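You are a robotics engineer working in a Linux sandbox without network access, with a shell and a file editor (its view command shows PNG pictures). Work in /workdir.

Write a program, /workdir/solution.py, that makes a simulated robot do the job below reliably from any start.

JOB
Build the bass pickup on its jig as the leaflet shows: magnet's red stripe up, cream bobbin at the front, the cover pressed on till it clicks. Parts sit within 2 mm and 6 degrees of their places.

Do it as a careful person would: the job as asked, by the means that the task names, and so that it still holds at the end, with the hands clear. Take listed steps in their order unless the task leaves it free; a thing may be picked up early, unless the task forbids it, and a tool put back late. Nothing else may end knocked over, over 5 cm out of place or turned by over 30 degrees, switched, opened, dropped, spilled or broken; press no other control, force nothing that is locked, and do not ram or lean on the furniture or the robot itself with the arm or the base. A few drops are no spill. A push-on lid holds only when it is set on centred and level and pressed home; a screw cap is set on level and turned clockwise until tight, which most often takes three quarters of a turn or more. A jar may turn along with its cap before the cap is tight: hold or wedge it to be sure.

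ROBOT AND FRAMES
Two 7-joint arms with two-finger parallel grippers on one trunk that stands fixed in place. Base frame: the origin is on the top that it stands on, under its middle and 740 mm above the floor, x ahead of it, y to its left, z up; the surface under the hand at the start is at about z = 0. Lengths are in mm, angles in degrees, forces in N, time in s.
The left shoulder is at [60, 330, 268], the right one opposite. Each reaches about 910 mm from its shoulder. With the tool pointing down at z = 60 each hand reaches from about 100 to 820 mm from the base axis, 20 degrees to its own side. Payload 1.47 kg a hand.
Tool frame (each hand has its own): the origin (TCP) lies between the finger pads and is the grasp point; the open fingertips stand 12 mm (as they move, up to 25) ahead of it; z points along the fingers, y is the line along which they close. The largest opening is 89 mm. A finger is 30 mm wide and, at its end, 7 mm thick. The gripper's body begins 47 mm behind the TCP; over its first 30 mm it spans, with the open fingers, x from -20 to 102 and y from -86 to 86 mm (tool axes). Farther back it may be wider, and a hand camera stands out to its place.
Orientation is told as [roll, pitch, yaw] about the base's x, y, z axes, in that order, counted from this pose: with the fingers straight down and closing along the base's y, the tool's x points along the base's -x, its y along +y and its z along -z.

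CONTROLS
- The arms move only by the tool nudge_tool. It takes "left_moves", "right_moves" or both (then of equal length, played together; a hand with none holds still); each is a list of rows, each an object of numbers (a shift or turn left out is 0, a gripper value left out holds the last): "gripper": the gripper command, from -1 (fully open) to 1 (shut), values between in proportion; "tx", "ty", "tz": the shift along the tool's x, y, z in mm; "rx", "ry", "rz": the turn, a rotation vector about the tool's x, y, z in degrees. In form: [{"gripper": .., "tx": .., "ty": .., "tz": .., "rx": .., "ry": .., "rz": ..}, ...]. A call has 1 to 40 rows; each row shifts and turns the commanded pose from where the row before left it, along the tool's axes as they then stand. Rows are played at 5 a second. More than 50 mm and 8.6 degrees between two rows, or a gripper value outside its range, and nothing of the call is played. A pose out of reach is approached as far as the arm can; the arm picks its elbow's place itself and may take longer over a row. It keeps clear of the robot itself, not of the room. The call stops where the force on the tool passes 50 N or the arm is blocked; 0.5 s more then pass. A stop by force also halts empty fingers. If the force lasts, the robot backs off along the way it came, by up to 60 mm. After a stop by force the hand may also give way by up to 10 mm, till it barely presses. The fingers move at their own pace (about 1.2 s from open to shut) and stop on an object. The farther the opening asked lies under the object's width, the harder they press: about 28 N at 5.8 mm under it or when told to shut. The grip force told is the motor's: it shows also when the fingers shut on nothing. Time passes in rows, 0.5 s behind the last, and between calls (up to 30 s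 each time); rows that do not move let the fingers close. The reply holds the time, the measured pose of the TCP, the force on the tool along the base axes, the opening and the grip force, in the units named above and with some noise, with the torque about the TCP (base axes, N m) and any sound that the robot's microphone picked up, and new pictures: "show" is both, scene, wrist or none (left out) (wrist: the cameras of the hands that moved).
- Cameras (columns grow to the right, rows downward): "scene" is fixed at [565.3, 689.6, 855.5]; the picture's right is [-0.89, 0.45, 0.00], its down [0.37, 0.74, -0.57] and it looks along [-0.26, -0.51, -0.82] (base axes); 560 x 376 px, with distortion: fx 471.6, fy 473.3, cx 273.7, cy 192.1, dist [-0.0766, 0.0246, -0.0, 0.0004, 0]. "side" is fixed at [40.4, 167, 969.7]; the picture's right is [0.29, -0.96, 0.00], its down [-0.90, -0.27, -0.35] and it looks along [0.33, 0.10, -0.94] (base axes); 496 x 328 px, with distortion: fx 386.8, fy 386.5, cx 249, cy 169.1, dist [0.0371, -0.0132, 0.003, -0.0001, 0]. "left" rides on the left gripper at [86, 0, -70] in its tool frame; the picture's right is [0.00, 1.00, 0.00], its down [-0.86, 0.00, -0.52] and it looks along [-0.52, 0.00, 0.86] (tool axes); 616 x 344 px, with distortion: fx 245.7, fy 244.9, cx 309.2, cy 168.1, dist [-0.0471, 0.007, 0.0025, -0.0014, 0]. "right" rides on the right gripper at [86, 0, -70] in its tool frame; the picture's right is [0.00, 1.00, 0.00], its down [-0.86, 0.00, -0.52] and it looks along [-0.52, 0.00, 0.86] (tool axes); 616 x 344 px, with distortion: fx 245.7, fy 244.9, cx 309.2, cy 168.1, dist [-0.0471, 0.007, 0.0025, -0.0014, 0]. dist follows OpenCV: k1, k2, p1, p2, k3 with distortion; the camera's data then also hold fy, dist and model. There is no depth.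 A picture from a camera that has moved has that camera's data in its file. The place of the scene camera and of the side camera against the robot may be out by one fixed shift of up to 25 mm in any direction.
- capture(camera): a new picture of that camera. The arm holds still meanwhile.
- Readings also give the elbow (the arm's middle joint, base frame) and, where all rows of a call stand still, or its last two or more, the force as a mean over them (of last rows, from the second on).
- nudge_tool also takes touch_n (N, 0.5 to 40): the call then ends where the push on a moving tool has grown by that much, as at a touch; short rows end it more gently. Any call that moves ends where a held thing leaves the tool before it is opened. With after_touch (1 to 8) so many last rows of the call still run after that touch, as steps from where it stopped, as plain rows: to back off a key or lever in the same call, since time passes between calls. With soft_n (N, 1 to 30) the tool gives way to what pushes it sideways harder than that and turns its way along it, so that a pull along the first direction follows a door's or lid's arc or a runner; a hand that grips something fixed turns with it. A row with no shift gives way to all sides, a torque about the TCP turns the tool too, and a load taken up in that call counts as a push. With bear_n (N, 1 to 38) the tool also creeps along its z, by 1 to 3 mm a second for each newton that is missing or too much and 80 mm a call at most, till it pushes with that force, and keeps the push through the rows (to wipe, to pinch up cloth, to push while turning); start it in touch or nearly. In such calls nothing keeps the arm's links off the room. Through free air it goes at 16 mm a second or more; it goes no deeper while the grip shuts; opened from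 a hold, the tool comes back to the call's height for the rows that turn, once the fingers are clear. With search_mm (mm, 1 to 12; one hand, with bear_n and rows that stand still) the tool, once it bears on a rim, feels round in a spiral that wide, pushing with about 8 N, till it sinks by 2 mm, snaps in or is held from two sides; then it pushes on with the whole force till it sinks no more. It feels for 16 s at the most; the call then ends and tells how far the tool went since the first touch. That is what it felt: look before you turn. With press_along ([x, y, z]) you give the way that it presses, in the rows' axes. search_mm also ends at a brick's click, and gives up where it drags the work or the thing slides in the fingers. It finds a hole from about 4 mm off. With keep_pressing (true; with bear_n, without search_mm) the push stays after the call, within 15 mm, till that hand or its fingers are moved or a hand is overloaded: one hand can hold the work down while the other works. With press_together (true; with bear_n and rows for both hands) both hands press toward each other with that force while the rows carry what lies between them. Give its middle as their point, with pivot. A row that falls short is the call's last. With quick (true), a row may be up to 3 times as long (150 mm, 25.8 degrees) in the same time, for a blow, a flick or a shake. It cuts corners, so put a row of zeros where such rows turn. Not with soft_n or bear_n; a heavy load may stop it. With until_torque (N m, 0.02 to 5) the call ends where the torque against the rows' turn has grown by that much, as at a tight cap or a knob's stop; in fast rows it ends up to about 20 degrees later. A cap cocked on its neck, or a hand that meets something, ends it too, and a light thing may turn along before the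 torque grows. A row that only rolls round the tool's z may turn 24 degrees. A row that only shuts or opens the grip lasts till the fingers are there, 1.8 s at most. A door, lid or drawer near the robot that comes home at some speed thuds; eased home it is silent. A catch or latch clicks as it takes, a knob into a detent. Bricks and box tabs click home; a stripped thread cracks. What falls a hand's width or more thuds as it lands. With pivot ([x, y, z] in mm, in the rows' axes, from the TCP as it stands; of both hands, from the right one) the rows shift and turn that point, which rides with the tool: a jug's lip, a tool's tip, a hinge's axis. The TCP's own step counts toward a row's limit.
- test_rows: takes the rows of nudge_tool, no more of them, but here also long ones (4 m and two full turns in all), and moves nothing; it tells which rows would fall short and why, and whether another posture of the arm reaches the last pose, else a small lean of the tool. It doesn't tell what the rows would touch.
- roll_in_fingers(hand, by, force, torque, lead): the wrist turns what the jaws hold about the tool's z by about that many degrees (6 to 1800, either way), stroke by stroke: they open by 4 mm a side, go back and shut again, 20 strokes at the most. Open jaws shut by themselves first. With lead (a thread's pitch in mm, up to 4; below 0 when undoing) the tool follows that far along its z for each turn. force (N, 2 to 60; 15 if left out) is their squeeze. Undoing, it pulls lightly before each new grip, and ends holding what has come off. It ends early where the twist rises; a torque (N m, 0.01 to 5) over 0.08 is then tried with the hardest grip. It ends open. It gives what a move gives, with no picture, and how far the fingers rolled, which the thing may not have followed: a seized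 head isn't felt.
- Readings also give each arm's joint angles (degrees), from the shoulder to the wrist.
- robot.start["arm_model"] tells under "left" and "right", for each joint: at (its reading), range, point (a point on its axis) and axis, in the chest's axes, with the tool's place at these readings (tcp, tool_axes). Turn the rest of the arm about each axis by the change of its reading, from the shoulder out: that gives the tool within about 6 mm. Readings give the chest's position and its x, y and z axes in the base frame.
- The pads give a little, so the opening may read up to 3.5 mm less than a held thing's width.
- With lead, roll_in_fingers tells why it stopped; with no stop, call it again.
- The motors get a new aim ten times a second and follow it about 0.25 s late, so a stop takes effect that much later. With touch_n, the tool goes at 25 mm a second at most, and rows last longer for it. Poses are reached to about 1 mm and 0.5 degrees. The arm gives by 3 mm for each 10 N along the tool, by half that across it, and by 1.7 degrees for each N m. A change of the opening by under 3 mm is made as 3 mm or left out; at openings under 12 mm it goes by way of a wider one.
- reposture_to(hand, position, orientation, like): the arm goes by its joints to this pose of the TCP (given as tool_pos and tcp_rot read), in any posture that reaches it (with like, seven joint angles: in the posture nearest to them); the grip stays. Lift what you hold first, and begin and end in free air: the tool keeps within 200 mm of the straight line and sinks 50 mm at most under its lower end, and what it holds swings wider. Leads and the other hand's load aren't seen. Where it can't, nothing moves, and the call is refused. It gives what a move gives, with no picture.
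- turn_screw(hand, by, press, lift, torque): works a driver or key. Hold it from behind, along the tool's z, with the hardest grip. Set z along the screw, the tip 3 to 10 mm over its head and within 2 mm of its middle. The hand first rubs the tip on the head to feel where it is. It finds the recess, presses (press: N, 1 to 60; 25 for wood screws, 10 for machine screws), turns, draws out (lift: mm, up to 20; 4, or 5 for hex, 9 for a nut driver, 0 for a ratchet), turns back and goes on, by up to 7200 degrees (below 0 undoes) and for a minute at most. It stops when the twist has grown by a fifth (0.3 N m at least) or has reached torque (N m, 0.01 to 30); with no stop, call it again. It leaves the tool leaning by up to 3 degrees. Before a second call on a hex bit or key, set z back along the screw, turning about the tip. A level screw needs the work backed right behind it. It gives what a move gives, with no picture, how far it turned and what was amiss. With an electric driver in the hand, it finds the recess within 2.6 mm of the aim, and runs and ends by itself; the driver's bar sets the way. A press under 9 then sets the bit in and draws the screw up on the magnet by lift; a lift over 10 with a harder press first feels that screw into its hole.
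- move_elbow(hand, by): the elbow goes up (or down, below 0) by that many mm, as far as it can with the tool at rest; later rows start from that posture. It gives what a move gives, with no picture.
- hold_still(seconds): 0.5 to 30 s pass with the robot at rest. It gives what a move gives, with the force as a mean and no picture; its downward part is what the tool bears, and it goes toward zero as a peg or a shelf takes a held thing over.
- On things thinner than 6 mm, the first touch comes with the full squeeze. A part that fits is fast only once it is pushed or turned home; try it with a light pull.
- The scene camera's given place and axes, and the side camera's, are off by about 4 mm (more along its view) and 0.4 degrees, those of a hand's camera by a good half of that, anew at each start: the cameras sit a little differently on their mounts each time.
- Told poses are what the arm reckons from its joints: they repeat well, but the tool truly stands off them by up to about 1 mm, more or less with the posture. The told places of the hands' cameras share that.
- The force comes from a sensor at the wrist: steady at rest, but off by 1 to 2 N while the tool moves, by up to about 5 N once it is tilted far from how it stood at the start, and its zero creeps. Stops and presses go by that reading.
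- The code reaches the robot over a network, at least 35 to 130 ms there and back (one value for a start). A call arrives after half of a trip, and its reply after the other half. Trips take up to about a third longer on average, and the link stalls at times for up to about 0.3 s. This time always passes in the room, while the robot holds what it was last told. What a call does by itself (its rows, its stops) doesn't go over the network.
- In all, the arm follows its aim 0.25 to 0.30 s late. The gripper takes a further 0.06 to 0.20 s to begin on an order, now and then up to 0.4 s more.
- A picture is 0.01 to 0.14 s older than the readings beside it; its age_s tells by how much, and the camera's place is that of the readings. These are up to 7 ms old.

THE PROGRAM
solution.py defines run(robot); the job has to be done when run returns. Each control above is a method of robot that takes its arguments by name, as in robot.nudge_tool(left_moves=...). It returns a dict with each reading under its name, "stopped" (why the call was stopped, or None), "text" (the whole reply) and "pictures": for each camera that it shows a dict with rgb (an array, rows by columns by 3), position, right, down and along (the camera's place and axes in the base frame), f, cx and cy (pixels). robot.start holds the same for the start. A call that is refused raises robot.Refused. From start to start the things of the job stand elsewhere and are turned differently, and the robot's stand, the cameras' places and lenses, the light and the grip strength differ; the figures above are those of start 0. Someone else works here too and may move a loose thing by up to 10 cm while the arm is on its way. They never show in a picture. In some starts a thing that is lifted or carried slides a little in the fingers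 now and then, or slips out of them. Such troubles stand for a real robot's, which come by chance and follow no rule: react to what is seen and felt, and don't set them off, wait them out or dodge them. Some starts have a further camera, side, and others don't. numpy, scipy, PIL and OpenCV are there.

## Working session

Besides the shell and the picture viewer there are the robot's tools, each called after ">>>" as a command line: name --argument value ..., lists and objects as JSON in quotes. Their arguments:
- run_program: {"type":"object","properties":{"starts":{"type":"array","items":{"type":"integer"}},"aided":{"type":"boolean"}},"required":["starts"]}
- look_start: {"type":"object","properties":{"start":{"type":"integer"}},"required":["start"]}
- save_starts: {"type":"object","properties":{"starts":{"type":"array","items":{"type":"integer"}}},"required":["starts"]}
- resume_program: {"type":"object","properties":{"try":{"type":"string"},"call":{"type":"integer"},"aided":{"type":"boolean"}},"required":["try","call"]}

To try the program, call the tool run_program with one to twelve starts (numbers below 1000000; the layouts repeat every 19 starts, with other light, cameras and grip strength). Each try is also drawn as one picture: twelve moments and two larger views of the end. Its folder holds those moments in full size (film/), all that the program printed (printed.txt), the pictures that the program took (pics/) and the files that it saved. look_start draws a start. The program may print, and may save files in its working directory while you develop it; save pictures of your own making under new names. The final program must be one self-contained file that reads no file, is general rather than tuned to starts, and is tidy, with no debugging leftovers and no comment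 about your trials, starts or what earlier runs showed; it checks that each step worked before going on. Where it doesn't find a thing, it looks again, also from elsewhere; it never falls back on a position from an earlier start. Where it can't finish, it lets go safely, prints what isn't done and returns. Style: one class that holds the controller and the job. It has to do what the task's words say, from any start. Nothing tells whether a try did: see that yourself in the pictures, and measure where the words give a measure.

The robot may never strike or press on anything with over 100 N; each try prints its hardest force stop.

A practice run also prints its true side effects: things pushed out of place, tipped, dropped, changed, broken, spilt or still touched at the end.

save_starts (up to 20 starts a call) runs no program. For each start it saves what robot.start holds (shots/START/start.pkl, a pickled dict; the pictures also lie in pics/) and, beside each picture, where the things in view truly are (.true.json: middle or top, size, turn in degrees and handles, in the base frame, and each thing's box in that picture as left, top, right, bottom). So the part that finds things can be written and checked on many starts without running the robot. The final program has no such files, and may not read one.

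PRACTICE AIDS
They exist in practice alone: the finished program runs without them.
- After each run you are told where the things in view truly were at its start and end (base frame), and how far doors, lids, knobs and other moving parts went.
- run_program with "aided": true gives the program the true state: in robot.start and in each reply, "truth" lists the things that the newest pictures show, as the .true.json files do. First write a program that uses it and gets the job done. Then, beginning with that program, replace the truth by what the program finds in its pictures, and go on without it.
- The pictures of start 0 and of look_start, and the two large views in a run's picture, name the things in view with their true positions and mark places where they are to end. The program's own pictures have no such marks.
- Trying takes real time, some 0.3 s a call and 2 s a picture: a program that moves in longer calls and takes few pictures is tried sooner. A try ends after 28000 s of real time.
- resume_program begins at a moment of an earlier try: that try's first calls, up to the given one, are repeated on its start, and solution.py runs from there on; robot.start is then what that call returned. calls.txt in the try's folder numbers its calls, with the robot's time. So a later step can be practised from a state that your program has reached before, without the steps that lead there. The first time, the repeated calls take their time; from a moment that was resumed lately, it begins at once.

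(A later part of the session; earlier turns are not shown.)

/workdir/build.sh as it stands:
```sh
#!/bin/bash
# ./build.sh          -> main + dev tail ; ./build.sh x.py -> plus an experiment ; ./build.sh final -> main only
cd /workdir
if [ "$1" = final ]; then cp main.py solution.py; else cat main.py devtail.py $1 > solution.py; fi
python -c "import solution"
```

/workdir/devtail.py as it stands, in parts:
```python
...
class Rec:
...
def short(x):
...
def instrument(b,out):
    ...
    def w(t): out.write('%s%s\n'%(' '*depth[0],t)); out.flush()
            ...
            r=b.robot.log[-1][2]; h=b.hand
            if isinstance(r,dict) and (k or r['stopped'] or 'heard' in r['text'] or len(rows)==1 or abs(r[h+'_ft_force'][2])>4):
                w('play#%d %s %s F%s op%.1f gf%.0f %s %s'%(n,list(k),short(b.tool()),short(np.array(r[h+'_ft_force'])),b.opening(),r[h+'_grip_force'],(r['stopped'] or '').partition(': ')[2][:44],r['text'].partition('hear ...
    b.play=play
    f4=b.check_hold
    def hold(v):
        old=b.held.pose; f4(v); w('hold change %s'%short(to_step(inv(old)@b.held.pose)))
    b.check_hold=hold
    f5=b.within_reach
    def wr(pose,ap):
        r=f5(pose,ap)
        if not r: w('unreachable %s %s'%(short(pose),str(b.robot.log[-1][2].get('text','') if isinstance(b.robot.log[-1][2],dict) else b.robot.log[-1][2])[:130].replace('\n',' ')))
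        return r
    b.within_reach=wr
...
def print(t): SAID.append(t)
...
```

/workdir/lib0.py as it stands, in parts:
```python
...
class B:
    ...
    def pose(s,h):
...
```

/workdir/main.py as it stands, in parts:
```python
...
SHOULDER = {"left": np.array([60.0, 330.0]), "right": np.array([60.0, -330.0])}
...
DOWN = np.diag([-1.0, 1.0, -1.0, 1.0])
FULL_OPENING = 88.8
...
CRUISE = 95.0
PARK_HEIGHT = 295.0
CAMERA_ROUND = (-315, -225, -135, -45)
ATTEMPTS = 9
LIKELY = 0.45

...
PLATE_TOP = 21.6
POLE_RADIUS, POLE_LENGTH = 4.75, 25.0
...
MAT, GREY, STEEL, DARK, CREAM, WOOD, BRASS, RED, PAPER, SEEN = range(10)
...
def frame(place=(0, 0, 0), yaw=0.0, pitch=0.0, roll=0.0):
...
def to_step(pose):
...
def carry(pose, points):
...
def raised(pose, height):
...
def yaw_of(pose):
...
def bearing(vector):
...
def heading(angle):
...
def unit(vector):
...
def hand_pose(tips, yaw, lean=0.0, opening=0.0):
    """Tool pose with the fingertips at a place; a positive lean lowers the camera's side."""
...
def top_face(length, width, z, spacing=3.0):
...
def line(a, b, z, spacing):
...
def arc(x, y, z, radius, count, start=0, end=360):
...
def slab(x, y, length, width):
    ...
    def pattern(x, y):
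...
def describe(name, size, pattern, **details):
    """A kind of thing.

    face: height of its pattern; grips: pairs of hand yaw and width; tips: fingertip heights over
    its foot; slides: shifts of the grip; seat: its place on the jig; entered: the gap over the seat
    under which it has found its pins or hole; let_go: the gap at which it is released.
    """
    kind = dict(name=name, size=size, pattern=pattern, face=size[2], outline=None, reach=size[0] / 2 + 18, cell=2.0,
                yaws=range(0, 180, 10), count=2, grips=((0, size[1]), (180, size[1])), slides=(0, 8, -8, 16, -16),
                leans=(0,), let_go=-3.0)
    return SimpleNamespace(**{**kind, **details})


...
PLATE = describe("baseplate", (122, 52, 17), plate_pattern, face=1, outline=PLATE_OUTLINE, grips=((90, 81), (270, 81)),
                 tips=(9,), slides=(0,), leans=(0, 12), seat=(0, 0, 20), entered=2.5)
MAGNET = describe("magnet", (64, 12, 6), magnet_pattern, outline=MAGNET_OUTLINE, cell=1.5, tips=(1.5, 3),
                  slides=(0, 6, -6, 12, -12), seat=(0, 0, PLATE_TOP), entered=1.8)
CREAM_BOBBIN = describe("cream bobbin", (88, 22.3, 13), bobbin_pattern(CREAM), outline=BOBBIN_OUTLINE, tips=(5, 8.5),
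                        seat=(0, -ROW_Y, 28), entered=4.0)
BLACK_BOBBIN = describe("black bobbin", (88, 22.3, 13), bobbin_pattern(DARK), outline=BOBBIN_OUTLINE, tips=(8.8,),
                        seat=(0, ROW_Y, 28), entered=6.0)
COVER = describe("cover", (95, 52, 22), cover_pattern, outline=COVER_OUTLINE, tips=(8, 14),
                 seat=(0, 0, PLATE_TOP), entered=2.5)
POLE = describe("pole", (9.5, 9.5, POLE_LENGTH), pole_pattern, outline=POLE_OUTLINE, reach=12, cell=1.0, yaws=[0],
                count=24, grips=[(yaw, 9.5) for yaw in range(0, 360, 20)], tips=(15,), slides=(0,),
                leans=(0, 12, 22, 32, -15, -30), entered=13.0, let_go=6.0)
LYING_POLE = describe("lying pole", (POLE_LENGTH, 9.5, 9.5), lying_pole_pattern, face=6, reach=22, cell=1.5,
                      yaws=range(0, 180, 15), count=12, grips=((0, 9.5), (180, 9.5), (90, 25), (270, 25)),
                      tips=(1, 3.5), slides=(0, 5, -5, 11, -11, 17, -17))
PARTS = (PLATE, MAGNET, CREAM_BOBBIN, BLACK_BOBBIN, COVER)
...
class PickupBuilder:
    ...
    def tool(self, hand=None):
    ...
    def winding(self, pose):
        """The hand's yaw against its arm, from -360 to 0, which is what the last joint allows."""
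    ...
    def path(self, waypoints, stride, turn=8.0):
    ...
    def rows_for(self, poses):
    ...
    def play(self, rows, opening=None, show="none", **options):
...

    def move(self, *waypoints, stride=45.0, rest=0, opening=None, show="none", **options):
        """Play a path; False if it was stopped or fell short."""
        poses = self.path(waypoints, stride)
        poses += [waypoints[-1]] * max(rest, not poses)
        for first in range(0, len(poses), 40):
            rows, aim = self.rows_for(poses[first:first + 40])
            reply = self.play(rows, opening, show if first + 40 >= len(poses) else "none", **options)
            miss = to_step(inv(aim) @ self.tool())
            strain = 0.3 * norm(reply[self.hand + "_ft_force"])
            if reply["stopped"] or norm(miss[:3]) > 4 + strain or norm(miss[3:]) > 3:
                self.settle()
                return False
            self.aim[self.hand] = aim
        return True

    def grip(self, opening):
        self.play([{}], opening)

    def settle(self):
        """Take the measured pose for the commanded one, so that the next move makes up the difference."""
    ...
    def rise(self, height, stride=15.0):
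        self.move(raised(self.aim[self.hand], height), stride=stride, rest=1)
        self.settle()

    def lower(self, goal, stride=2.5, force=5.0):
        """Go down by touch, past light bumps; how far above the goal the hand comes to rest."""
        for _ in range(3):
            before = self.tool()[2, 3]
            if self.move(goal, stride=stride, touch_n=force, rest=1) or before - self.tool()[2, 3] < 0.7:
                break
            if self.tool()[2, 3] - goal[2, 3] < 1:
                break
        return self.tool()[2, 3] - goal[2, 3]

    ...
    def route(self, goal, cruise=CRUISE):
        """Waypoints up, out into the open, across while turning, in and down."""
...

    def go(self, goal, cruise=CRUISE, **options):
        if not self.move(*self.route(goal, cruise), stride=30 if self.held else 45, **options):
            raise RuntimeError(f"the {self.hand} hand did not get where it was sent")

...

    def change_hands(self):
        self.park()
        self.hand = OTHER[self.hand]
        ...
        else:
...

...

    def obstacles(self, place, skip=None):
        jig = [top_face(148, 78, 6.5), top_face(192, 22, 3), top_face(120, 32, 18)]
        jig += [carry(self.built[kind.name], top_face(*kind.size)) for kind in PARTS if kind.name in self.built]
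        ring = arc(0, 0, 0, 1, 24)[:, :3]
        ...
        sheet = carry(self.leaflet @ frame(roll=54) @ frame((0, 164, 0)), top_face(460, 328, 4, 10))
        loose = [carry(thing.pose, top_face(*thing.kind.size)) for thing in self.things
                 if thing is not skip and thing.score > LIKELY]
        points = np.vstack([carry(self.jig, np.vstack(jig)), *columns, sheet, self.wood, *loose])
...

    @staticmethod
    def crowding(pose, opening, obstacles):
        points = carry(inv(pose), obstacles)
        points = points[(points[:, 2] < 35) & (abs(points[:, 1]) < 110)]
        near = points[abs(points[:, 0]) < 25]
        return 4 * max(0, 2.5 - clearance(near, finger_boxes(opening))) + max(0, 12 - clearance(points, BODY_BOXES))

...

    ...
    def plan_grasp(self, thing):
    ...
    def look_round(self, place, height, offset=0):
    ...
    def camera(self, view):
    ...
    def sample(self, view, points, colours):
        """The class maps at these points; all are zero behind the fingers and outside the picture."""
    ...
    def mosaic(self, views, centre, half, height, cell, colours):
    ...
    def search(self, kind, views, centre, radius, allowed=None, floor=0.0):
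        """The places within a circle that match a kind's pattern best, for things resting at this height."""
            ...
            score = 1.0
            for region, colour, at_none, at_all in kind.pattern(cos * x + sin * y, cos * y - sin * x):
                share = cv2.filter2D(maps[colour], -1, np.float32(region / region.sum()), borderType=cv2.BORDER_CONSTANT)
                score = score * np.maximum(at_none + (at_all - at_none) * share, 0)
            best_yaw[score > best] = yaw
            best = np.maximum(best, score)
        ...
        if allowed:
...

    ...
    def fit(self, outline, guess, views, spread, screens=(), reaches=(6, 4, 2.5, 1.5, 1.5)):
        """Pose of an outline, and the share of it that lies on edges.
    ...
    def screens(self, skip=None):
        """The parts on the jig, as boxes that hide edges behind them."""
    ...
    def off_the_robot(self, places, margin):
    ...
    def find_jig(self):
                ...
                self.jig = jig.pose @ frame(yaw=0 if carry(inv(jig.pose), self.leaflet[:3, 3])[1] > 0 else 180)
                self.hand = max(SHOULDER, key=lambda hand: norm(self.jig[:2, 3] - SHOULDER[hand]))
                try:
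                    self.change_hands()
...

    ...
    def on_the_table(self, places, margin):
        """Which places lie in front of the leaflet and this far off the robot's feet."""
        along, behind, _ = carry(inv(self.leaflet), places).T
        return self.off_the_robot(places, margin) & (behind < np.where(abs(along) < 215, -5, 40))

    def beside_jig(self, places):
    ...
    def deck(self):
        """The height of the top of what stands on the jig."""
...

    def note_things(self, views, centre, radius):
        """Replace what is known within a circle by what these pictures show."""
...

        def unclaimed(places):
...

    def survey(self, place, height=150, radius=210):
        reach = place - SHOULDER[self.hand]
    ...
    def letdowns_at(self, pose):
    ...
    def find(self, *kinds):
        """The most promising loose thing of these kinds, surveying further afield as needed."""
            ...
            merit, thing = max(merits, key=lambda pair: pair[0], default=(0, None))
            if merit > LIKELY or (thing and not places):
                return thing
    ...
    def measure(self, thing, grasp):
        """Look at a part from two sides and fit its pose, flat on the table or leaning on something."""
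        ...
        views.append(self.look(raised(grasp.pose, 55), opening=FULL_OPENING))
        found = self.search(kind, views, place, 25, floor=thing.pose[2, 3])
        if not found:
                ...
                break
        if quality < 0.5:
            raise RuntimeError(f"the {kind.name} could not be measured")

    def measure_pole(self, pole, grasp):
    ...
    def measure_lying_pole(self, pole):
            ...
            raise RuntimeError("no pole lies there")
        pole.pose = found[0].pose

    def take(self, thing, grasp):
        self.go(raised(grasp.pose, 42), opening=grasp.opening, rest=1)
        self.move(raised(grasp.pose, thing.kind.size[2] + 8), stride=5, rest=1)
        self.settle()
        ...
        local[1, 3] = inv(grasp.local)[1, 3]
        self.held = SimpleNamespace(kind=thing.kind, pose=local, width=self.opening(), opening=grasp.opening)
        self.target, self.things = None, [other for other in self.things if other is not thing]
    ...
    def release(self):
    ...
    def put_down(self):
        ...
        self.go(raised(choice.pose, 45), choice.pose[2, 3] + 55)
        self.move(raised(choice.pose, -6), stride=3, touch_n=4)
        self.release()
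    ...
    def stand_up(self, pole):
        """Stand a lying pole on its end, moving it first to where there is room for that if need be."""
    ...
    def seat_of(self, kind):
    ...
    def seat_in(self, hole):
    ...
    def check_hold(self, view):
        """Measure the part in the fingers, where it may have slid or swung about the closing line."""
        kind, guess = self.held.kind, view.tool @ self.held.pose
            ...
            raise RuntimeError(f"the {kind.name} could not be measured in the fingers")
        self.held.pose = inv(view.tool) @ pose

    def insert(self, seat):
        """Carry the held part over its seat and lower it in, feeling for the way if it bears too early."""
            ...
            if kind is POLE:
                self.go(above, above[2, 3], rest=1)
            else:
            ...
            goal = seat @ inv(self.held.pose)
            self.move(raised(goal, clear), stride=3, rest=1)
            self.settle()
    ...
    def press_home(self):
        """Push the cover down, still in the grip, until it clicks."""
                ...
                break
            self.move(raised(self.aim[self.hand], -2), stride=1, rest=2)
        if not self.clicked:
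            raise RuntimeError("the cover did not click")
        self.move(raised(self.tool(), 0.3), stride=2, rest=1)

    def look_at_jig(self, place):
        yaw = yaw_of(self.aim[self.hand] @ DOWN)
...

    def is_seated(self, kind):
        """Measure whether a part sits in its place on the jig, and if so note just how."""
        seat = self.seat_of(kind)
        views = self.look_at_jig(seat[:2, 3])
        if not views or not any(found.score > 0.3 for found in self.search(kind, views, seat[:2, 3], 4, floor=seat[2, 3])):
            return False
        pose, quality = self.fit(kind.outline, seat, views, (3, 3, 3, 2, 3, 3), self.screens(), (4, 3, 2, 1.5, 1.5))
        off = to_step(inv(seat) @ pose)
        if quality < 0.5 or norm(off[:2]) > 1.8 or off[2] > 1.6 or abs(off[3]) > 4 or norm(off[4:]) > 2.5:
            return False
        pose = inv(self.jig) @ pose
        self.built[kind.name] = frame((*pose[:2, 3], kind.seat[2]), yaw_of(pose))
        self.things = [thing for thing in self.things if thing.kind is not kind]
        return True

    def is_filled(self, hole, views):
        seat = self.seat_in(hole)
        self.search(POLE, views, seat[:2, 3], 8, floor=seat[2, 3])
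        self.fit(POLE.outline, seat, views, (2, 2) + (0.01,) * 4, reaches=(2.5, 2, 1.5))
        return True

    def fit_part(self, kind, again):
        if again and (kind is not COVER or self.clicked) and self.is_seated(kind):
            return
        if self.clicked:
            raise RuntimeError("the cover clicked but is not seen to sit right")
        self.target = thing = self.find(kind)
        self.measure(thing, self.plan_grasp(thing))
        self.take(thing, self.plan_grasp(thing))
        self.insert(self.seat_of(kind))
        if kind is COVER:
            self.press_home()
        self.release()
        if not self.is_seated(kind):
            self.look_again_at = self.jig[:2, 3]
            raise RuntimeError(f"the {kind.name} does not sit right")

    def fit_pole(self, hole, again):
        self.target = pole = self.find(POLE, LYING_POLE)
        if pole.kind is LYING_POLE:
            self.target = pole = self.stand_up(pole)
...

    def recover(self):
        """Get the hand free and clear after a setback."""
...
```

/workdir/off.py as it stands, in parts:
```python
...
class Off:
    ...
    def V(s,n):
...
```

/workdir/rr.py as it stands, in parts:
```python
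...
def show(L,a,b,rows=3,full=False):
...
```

View /workdir/view/a.png

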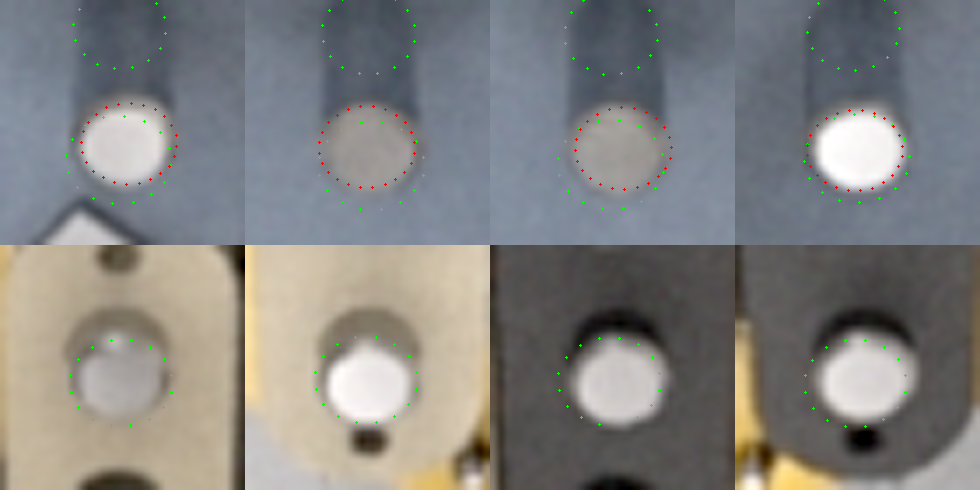

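```bash
cd /workdir; cat > /tmp/a.py <<'E'
import sys; sys.path.insert(0,'/workdir')
from off import *
o=Off('016_start6'); b=o.b
b.built={PLATE.name:frame((0,0,20)),CREAM_BOBBIN.name:frame((0,-11.4,28)),BLACK_BOBBIN.name:frame((0,11.6,28))}
ns=[n for n in range(103,111) if o.L[n][2].get('pictures')]
for k,grp in [(0,[79]),(0,[100]),(0,[102]),(0,[100,102]),(0,ns),(1,[125]),(2,[141]),(3,[157]),(4,[172]),(5,[185]),(6,[199]),(7,[214]),(8,[227])]:
    vs=[o.V(n) for n in grp]; out=[]
    for h in range(8):
        seat=b.seat_in(h); pose,q=b.fit(POLE.outline,seat,vs,(2,2)+(.01,)*4,reaches=(2.5,2,1.5))
        disc=carry(seat,np.r_[arc(0,0,25,2.5,10),arc(0,0,25,1,4)][:,:3])[None]
        c=sum(b.sample(v,disc,[STEEL,GREY,DARK,SEEN]).sum((1,2)) for v in vs)
        out.append('%s%2d/%.1f/%2d'%('F' if h<k else ' ',q*10,norm(pose[:2,3]-seat[:2,3]),10*(c[0]-c[2])/(c[3]+1e-3)))
    print(grp,' '.join(out))
E
python /tmp/a.py
```

```text
[79]   3/0.5/ 0   3/0.6/-4   5/0.6/-2   3/0.6/-1   5/0.6/ 0   3/0.8/ 0   7/1.6/ 0   0/0.0/ 0
[100]   3/0.3/ 0   5/1.1/-2   2/0.5/-3   5/0.5/ 0   6/1.7/-1   5/0.7/-4   2/1.3/-5   5/1.0/-4
[102]   5/0.7/ 0   4/0.3/ 0   4/0.5/-1   5/0.7/-1   5/0.8/-1   2/0.7/-4  10/2.6/-5   3/0.7/-6
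[100, 102]   4/0.1/ 0   4/1.2/-1   3/0.7/-2   5/0.4/-1   4/0.4/-1   4/0.7/-4   2/0.8/-5   2/0.4/-5
[104, 106, 108, 110]   4/0.9/ 0   4/1.2/-1   4/1.1/ 0   5/1.0/ 0   3/0.2/-1   4/1.0/-3   5/1.0/-3   4/0.5/-3
[125] F 8/0.6/ 9   3/0.4/-1   2/1.2/-1   5/0.9/-1   2/1.0/-3   2/1.4/-9   0/0.0/ 0   0/0.0/ 0
[141] F 6/0.5/-3 F 5/0.2/ 6   3/1.1/-1   4/0.4/-1   5/0.8/-5   2/0.4/-9   3/1.3/-9   8/1.5/-9
[157] F 6/0.4/ 0 F 6/0.3/ 0 F 8/0.9/ 9   6/1.4/-2   3/0.5/-2   2/0.1/-8   4/0.5/-9   4/1.1/-9
[172] F 5/0.4/ 9 F 5/0.6/ 2 F 5/0.3/ 9 F 7/1.2/ 9   7/0.8/ 0   6/1.0/ 0   4/0.8/-4   4/0.9/-7
[185] F 7/0.4/ 9 F10/0.2/ 8 F 0/0.0/ 0 F 0/0.0/ 0 F10/0.5/ 9   2/0.3/-9   1/1.2/-9   4/1.4/-8
[199] F 6/0.6/ 9 F 7/0.7/ 9 F10/1.2/ 9 F 0/0.0/ 0 F 8/0.7/ 9 F 8/1.3/ 9   2/0.4/-6   3/0.7/-4
[214] F 8/0.3/ 9 F 7/0.2/ 9 F 7/0.6/ 9 F 6/0.4/ 9 F 7/0.3/ 0 F 9/1.0/ 9 F 7/0.7/ 9   4/1.5/-6
[227] F 6/0.3/ 9 F 7/0.7/ 9 F 7/0.6/ 9 F 7/0.8/ 9 F 9/1.1/ 9 F 7/1.0/ 4 F 9/0.8/ 9 F 9/1.1/ 9
```

```bash
cd /workdir; cat > ed.py <<'E'
class Ed:
    def __init__(s,f='/workdir/main.py'): s.f=f; s.s=open(f).read()
    def rep(s,a,b,n=1):
        assert s.s.count(a)>=1,a
        assert n==0 or s.s.count(a)==n,(s.s.count(a),a)
        s.s=s.s.replace(a,b)
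    def cut(s,a,b,new):
        assert s.s.count(a)==1,(s.s.count(a),a)
        i=s.s.index(a); j=s.s.index(b,i+1); s.s=s.s[:i]+new+s.s[j:]
    def save(s): open(s.f,'w').write(s.s)
E
cat > /tmp/e.py <<'E'
import sys; sys.path.insert(0,'/workdir')
from ed import Ed
e=Ed(); rep,cut=e.rep,e.cut
rep("ATTEMPTS = 9\nLIKELY = 0.45","ATTEMPTS = 8")
rep("""    face: height of its pattern; grips: pairs of hand yaw and width; tips: fingertip heights over
    its foot; slides: shifts of the grip; seat: its place on the jig; entered: the gap over the seat
    under which it has found its pins or hole; let_go: the gap at which it is released.
""","""    face: height of its pattern; likely: a match that is worth going for; solid: points on its top;
    grips: pairs of hand yaw and width; tips: fingertip heights over its foot; slides: shifts of the
    grip; seat: its place on the jig; entered: the gap over the seat under which it has found its
    pins or hole; let_go: the gap at which it is released.
""")
rep("""                yaws=range(0, 180, 10), count=2, grips=((0, size[1]), (180, size[1])), slides=(0, 8, -8, 16, -16),
                leans=(0,), let_go=-3.0)""","""                yaws=range(0, 180, 10), count=2, likely=0.25, solid=top_face(*size),
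                grips=((0, size[1]), (180, size[1])), slides=(0, 8, -8, 16, -16), leans=(0,), let_go=-3.0)""")
rep("""                 tips=(9,), slides=(0,), leans=(0, 12), seat=(0, 0, 20), entered=2.5)""",
"""                 solid=np.r_[top_face(122, 52, 1), top_face(80, 25, 17, 100)], tips=(9,), slides=(0,), leans=(0, 12),
                 seat=(0, 0, 20), entered=2.5)""")
rep("""cell=1.5, tips=(1.5, 3),
                  slides=(0, 6, -6, 12, -12), seat=(0, 0, PLATE_TOP), entered=1.8)""","""cell=1.5, tips=(2.3,),
                  slides=(0, 6, -6, 12, -12, 17, -17), seat=(0, 0, PLATE_TOP), entered=1.3)""")
rep("count=24, grips=[(yaw, 9.5)","count=24, likely=0.5, grips=[(yaw, 9.5)")
rep("entered=13.0, let_go=6.0)","entered=13.5, let_go=8.5)")
rep("yaws=range(0, 180, 15), count=12, grips=","yaws=range(0, 180, 15), count=12, likely=0.5, grips=")
cut("    def move(self, *waypoints","    def grip(self",'''    def follow(self, poses, opening=None, show="none", **options):
        """Play up to forty poses; False if they were stopped or fell short."""
        rows, aim = self.rows_for(poses)
        reply = self.play(rows, opening, show, **options)
        miss = to_step(inv(aim) @ self.tool())
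        strain = 0.3 * norm(reply[self.hand + "_ft_force"])
        if reply["stopped"] or norm(miss[:3]) > 4 + strain or norm(miss[3:]) > 3:
            self.settle()
            return False
        self.aim[self.hand] = aim
        return True

    def move(self, goal, stride=45.0, rest=1, **options):
        return self.follow(self.path([goal], stride)[:40 - rest] + [goal] * rest, **options)

''')
rep("self.move(raised(self.aim[self.hand], height), stride=stride, rest=1)","self.move(raised(self.aim[self.hand], height), stride)")
rep("self.move(goal, stride=stride, touch_n=force, rest=1)","self.move(goal, stride, touch_n=force)")
cut("    def go(self","    def change_hands",'''    def raise_elbow(self):
        """Keep the elbow over the arm, since the robot lets it wander sideways without regard to the room."""
        shoulder = SHOULDER[self.hand]
        sideways = heading(bearing(carry(self.tool(), (0, 0, -300))[:2] - shoulder) + 90)
        if abs((self.readings[self.hand + "_elbow"][:2] - shoulder) @ sideways) > 110:
            try:
                self.readings.update(self.robot.move_elbow(hand=self.hand, by=200))
            except self.robot.Refused as refusal:
                print(f"The elbow stays where it is: {refusal}")

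    def behind(self, place):
        return carry(inv(self.jig), (*place, 0))[1]

    def go(self, goal, cruise=CRUISE, rest=1, show="none", opening=None):
        poses = self.path(self.route(goal, cruise), 30 if self.held else 45) + [goal] * rest
        size = 5 if self.behind(SHOULDER[self.hand]) > 0 else 40
        for first in range(0, len(poses), size):
            self.raise_elbow()
            if not self.follow(poses[first:first + size], opening, show if first + size >= len(poses) else "none"):
                raise RuntimeError(f"the {self.hand} hand did not get where it was sent")

    def park(self):
        """Swing the arm away from the jig, but no nearer to the wall than the leaflet stands."""
        shoulder, jig = SHOULDER[self.hand], self.jig[:2, 3]
        limit = max(self.behind(self.leaflet[:2, 3]) + 100, self.behind(shoulder) + 30)
        ahead, places = bearing(jig - shoulder), [shoulder + 230 * unit(jig - shoulder)]
        for radius in (230, 320, 400):
            for swing in range(0, 101, 5):
                place = shoulder + radius * heading(ahead + swing * np.sign(shoulder[1]))
                if self.behind(place) > limit:
                    break
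                places.append(place)
        place = max(places, key=lambda place: norm(place - jig))
        halfway = shoulder + max(norm(place - shoulder), 300) * unit(unit(place - shoulder) + heading(ahead))
        poses = [frame((*at, PARK_HEIGHT), bearing(at - shoulder) - 180) @ DOWN for at in (halfway, place)]
        self.go(poses[0], PARK_HEIGHT, opening=FULL_OPENING)
        self.raise_elbow()
        if not self.move(poses[1]):
            raise RuntimeError(f"the {self.hand} arm could not be parked")

''')
rep("carry(self.built[kind.name], top_face(*kind.size))","carry(self.built[kind.name], kind.solid)")
rep("""        loose = [carry(thing.pose, top_face(*thing.kind.size)) for thing in self.things
                 if thing is not skip and thing.score > LIKELY]""","""        loose = [carry(thing.pose, thing.kind.solid) for thing in self.things
                 if thing.score > thing.kind.likely and not (skip and self.same(thing, skip))]""")
rep("""    def obstacles(self""",'''    @staticmethod
    def same(thing, other):
        return thing is other or (thing.kind is other.kind and thing.kind in PARTS)

    def obstacles(self''')
rep("""            for region, colour, at_none, at_all in kind.pattern(cos * x + sin * y, cos * y - sin * x):
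""","""            for region, colour, at_none, at_all in kind.pattern(cos * x + sin * y, cos * y - sin * x):
                if colour == MAT and floor > 15:
                    continue
""")
rep("""                self.hand = max(SHOULDER, key=lambda hand: norm(self.jig[:2, 3] - SHOULDER[hand]))
""","""                self.hand = max(SHOULDER, key=lambda hand: norm(self.jig[:2, 3] - SHOULDER[hand]) + self.behind(SHOULDER[hand]))
""")
rep("return self.off_the_robot(places, margin) & (behind < np.where(abs(along) < 215, -5, 40))",
    "return self.off_the_robot(places, margin) & (places[:, 0] > 0) & (behind < np.where(abs(along) < 215, -5, 40))")
rep('"""Which places lie in front of the leaflet and this far off the robot\'s feet."""','"""Which places lie between the robot and the leaflet, and this far off the robot\'s feet."""')
cut("    def note_things","    def survey",'''    def unclaimed(self, places, margin=4.0):
        """Which places lie on the table beside the jig and the parts."""
        free = self.on_the_table(places, 5) & (self.beside_jig(places) > 2)
        for part in self.things:
            if part.kind in PARTS:
                free &= slab(*carry(inv(part.pose), places).T[:2], *part.kind.size[:2]) > margin
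        return free

    def note_wood(self, views, centre, radius):
        """Map the wooden rests and the rack, which the fingers have to stay clear of."""
        maps, points = self.mosaic(views, centre, radius, 11, 1.5, [WOOD])
        wood = points[cv2.erode(maps[WOOD], np.ones((2, 2))) > 0.55] + [0, 0, 1]
        self.wood = np.r_[self.wood[norm(self.wood[:, :2] - centre, axis=1) > radius],
                          wood[self.unclaimed(wood, 2) & (norm(wood[:, :2] - centre, axis=1) <= radius)]]

    def note_things(self, views, centre, radius):
        """Replace what is known within a circle by what these pictures show."""
        self.things = [thing for thing in self.things if norm(thing.pose[:2, 3] - centre) > radius]
        for kind in PARTS:
            if kind.name not in self.built:
                found = self.search(kind, views, centre, radius, lambda places: self.on_the_table(places, 10))
                if norm(centre - self.jig[:2, 3]) < radius:
                    found += self.search(kind, views, self.jig[:2, 3], 70, floor=self.deck())
                best = max([thing.score for thing in found], default=0)
                self.things += [thing for thing in found if thing.score > max(0.12, 0.8 * best)]
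        self.note_wood(views, centre, radius)
        poles = [thing for kind in (POLE, LYING_POLE) for thing in self.search(kind, views, centre, radius, self.unclaimed)]
        for pole in sorted(poles, key=lambda pole: -pole.score):
            rivals = [thing for thing in self.things if thing.kind in (POLE, LYING_POLE) and thing.kind is not pole.kind]
            if pole.score > 0.25 and all(norm(rival.pose[:2, 3] - pole.pose[:2, 3]) > 20 for rival in rivals):
                self.things.append(pole)

''')
rep("if merit > LIKELY or (thing and not places):","if thing and (merit > thing.kind.likely or not places):")
rep("found = self.search(kind, views, place, 25, floor=thing.pose[2, 3])","found = self.search(kind, views, place, 40, floor=thing.pose[2, 3])")
rep("""        if quality < 0.5:
            raise RuntimeError(f"the {kind.name} could not be measured")
""","""        if quality < (0.5 if self.letdowns_at(thing.pose) else 0.62):
            raise RuntimeError(f"the {kind.name} could not be measured")
        self.things = [other for other in self.things if other.kind is not kind] + [thing]
        self.note_wood(views, thing.pose[:2, 3], 60)
""")
rep("""        pole.pose = found[0].pose

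""","""        pole.pose = found[0].pose
        self.note_wood(views, pole.pose[:2, 3], 60)

""")
rep("opening=grasp.opening, rest=1)","opening=grasp.opening)")
rep("thing.kind.size[2] + 8), stride=5, rest=1)","thing.kind.size[2] + 8), 5)")
rep("self.move(raised(choice.pose, -6), stride=3, touch_n=4)","self.move(raised(choice.pose, -6), 3, touch_n=4)")
rep("""        self.held.pose = inv(view.tool) @ pose
""","""        shift, sight = pose[:3, 3] - guess[:3, 3], unit(guess[:3, 3] - self.camera(view)[:3, 3])
        if norm(np.cross(shift, sight)) > 1.3 or abs(shift @ sight) > 5 or norm(to_step(inv(guess) @ pose)[3:]) > 2:
            self.held.pose = inv(view.tool) @ pose
""")
rep('"""Measure the part in the fingers, where it may have slid or swung about the closing line."""',
    '"""Measure the part in the fingers; one picture judges distance poorly, so only a clear slide counts."""')
rep("self.go(above, above[2, 3], rest=1)","self.go(above, above[2, 3])")
rep("self.move(raised(goal, clear), stride=3, rest=1)","self.move(raised(goal, clear), 3)")
rep("self.move(raised(self.aim[self.hand], -2), stride=1, rest=2)","self.move(raised(self.aim[self.hand], -2), 1, rest=2)")
rep("self.move(raised(self.tool(), 0.3), stride=2, rest=1)","self.move(raised(self.tool(), 0.3), 2)")
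cut("    def look_at_jig","    def recover",'''    def is_seated(self, kind):
        """Measure whether a part sits in its place on the jig, and note how it lies there."""
        seat = self.seat_of(kind)
        views = self.look_round(seat[:2, 3], 100)
        if not views or not any(found.score > 0.25 for found in self.search(kind, views, seat[:2, 3], 6, floor=seat[2, 3])):
            return False
        pose, quality = self.fit(kind.outline, seat, views, (3, 3, 3, 2, 3, 3), self.screens(), (4, 3, 2, 1.5, 1.5))
        if quality < 0.5:
            return False
        self.things = [thing for thing in self.things if thing.kind is not kind]
        off = to_step(inv(seat) @ pose)
        if norm(off[:2]) > 1.8 or off[2] > 1.6 or abs(off[3]) > 4 or abs(off[4]) > 1.5 or abs(off[5]) > 3:
            self.things.append(SimpleNamespace(kind=kind, score=1.0, pose=pose))
            return False
        pose = inv(self.jig) @ pose
        self.built[kind.name] = frame((*pose[:2, 3], kind.seat[2]), yaw_of(pose))
        return True

    def is_filled(self, hole):
        """Feel with the shut fingers whether a pole's top stands over this hole at the right height."""
        top = self.seat_in(hole) @ frame((0, 0, POLE_LENGTH))
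        pose = min((hand_pose(top[:3, 3], yaw_of(top) + turn) for turn in (0, 180)),
                   key=lambda pose: abs(self.winding(pose) + 180))
        self.go(raised(pose, 18), pose[2, 3] + 45, opening=0)
        self.grip(0)
        self.settle()
        gap = self.lower(raised(pose, -3)) - 3
        self.rise(40)
        return -1.6 < gap < 2.5

    def fit_part(self, kind, again):
        if again and (kind is not COVER or self.clicked) and self.is_seated(kind):
            return
        if self.clicked:
            raise RuntimeError("the cover clicked but is not seen to sit right")
        self.target = thing = self.find(kind)
        self.measure(thing, self.plan_grasp(thing))
        self.take(thing, self.plan_grasp(thing))
        self.insert(self.seat_of(kind))
        if kind is COVER:
            self.press_home()
        self.release()
        if not self.is_seated(kind):
            raise RuntimeError(f"the {kind.name} does not sit right")

    def fit_pole(self, hole, again):
        if not (again and self.is_filled(hole)):
            self.target = pole = self.find(POLE, LYING_POLE)
            if pole.kind is LYING_POLE:
                self.target = pole = self.stand_up(pole)
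            grasp = self.plan_grasp(pole)
            self.measure_pole(pole, grasp)
            self.take(pole, grasp)
            self.insert(self.seat_in(hole))
            self.release()
            if not self.is_filled(hole):
                self.look_again_at = self.jig[:2, 3]
                raise RuntimeError("the pole does not stand in its hole")
        self.filled.add(hole)

''')
e.save()
e=Ed('/workdir/devtail.py')
e.rep("old=b.held.pose; f4(v); w('hold change %s'%short(to_step(inv(old)@b.held.pose)))","old=b.held.pose; f4(v); w('hold change %s'%short(to_step(inv(old)@b.held.pose))) if old is not b.held.pose else 0")
e.rep("    f5=b.within_reach","""    f6=b.raise_elbow
    def el():
        n=len(b.robot.log); e0=b.readings[b.hand+'_elbow']; f6()
        if len(b.robot.log)>n: w('elbow#%d %s %s -> %s J%s %s'%(n,b.hand,e0,b.readings[b.hand+'_elbow'],np.round(b.readings[b.hand+'_joint angles']).astype(int).tolist(),b.readings['stopped']))
    b.raise_elbow=el
    f5=b.within_reach""")
e.save()
E
python /tmp/e.py && ./build.sh && grep -n "self.move(" main.py | cut -c1-150
```

```text
396:        self.move(raised(self.aim[self.hand], height), stride)
403:            if self.move(goal, stride, touch_n=force) or before - self.tool()[2, 3] < 0.7:
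481:        if not self.move(poses[1]):
785:                if not self.move(start @ frame(yaw=-way * turn), rest=3, opening=FULL_OPENING, show="wrist"):
960:        self.move(raised(grasp.pose, thing.kind.size[2] + 8), 5)
1000:        self.move(raised(choice.pose, -6), 3, touch_n=4)
1072:            self.move(raised(goal, clear), 3)
1087:            self.move(raised(self.aim[self.hand], -2), 1, rest=2)
1090:        self.move(raised(self.tool(), 0.3), 2)
```

```bash
cd /workdir; python - <<'E'
from ed import Ed
e=Ed(); e.rep("            if part.kind in PARTS:\n                free &=","            if part.kind in PARTS and part.score > part.kind.likely:\n                free &="); e.save()
E
./build.sh; cat > sm.py <<'E'
"""summary of runs: python sm.py 017"""
import sys,glob,re
for d in sorted(glob.glob(f'/workdir/runs/{sys.argv[1]}_start*'),key=lambda d:int(d.split('start')[1])):
    try: T=open(d+'/trace.txt').read().split('\n')
    except OSError: continue
    t='\n'.join(T)
    print('==',d.split('/')[-1],'searches',t.count("'search_mm'"),'elbow',t.count('elbow#'),'surveys',t.count('survey('),'parks',t.count('park()'),'holdchg',re.findall(r'hold change (\S+)',t)[:4],'blocked',t.count('blocked'),re.findall(r'#\d+ t\d+ r\d+',t)[-1])
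    c=0
    for i,l in enumerate(T):
        if '!!' in l or 'Traceback' in l:
            c+=1
            if c<=int(sys.argv[2] if len(sys.argv)>2 else 5): print('   L%d'%(i+1),l.strip()[3:110])
E
```

```text
(no output)
```

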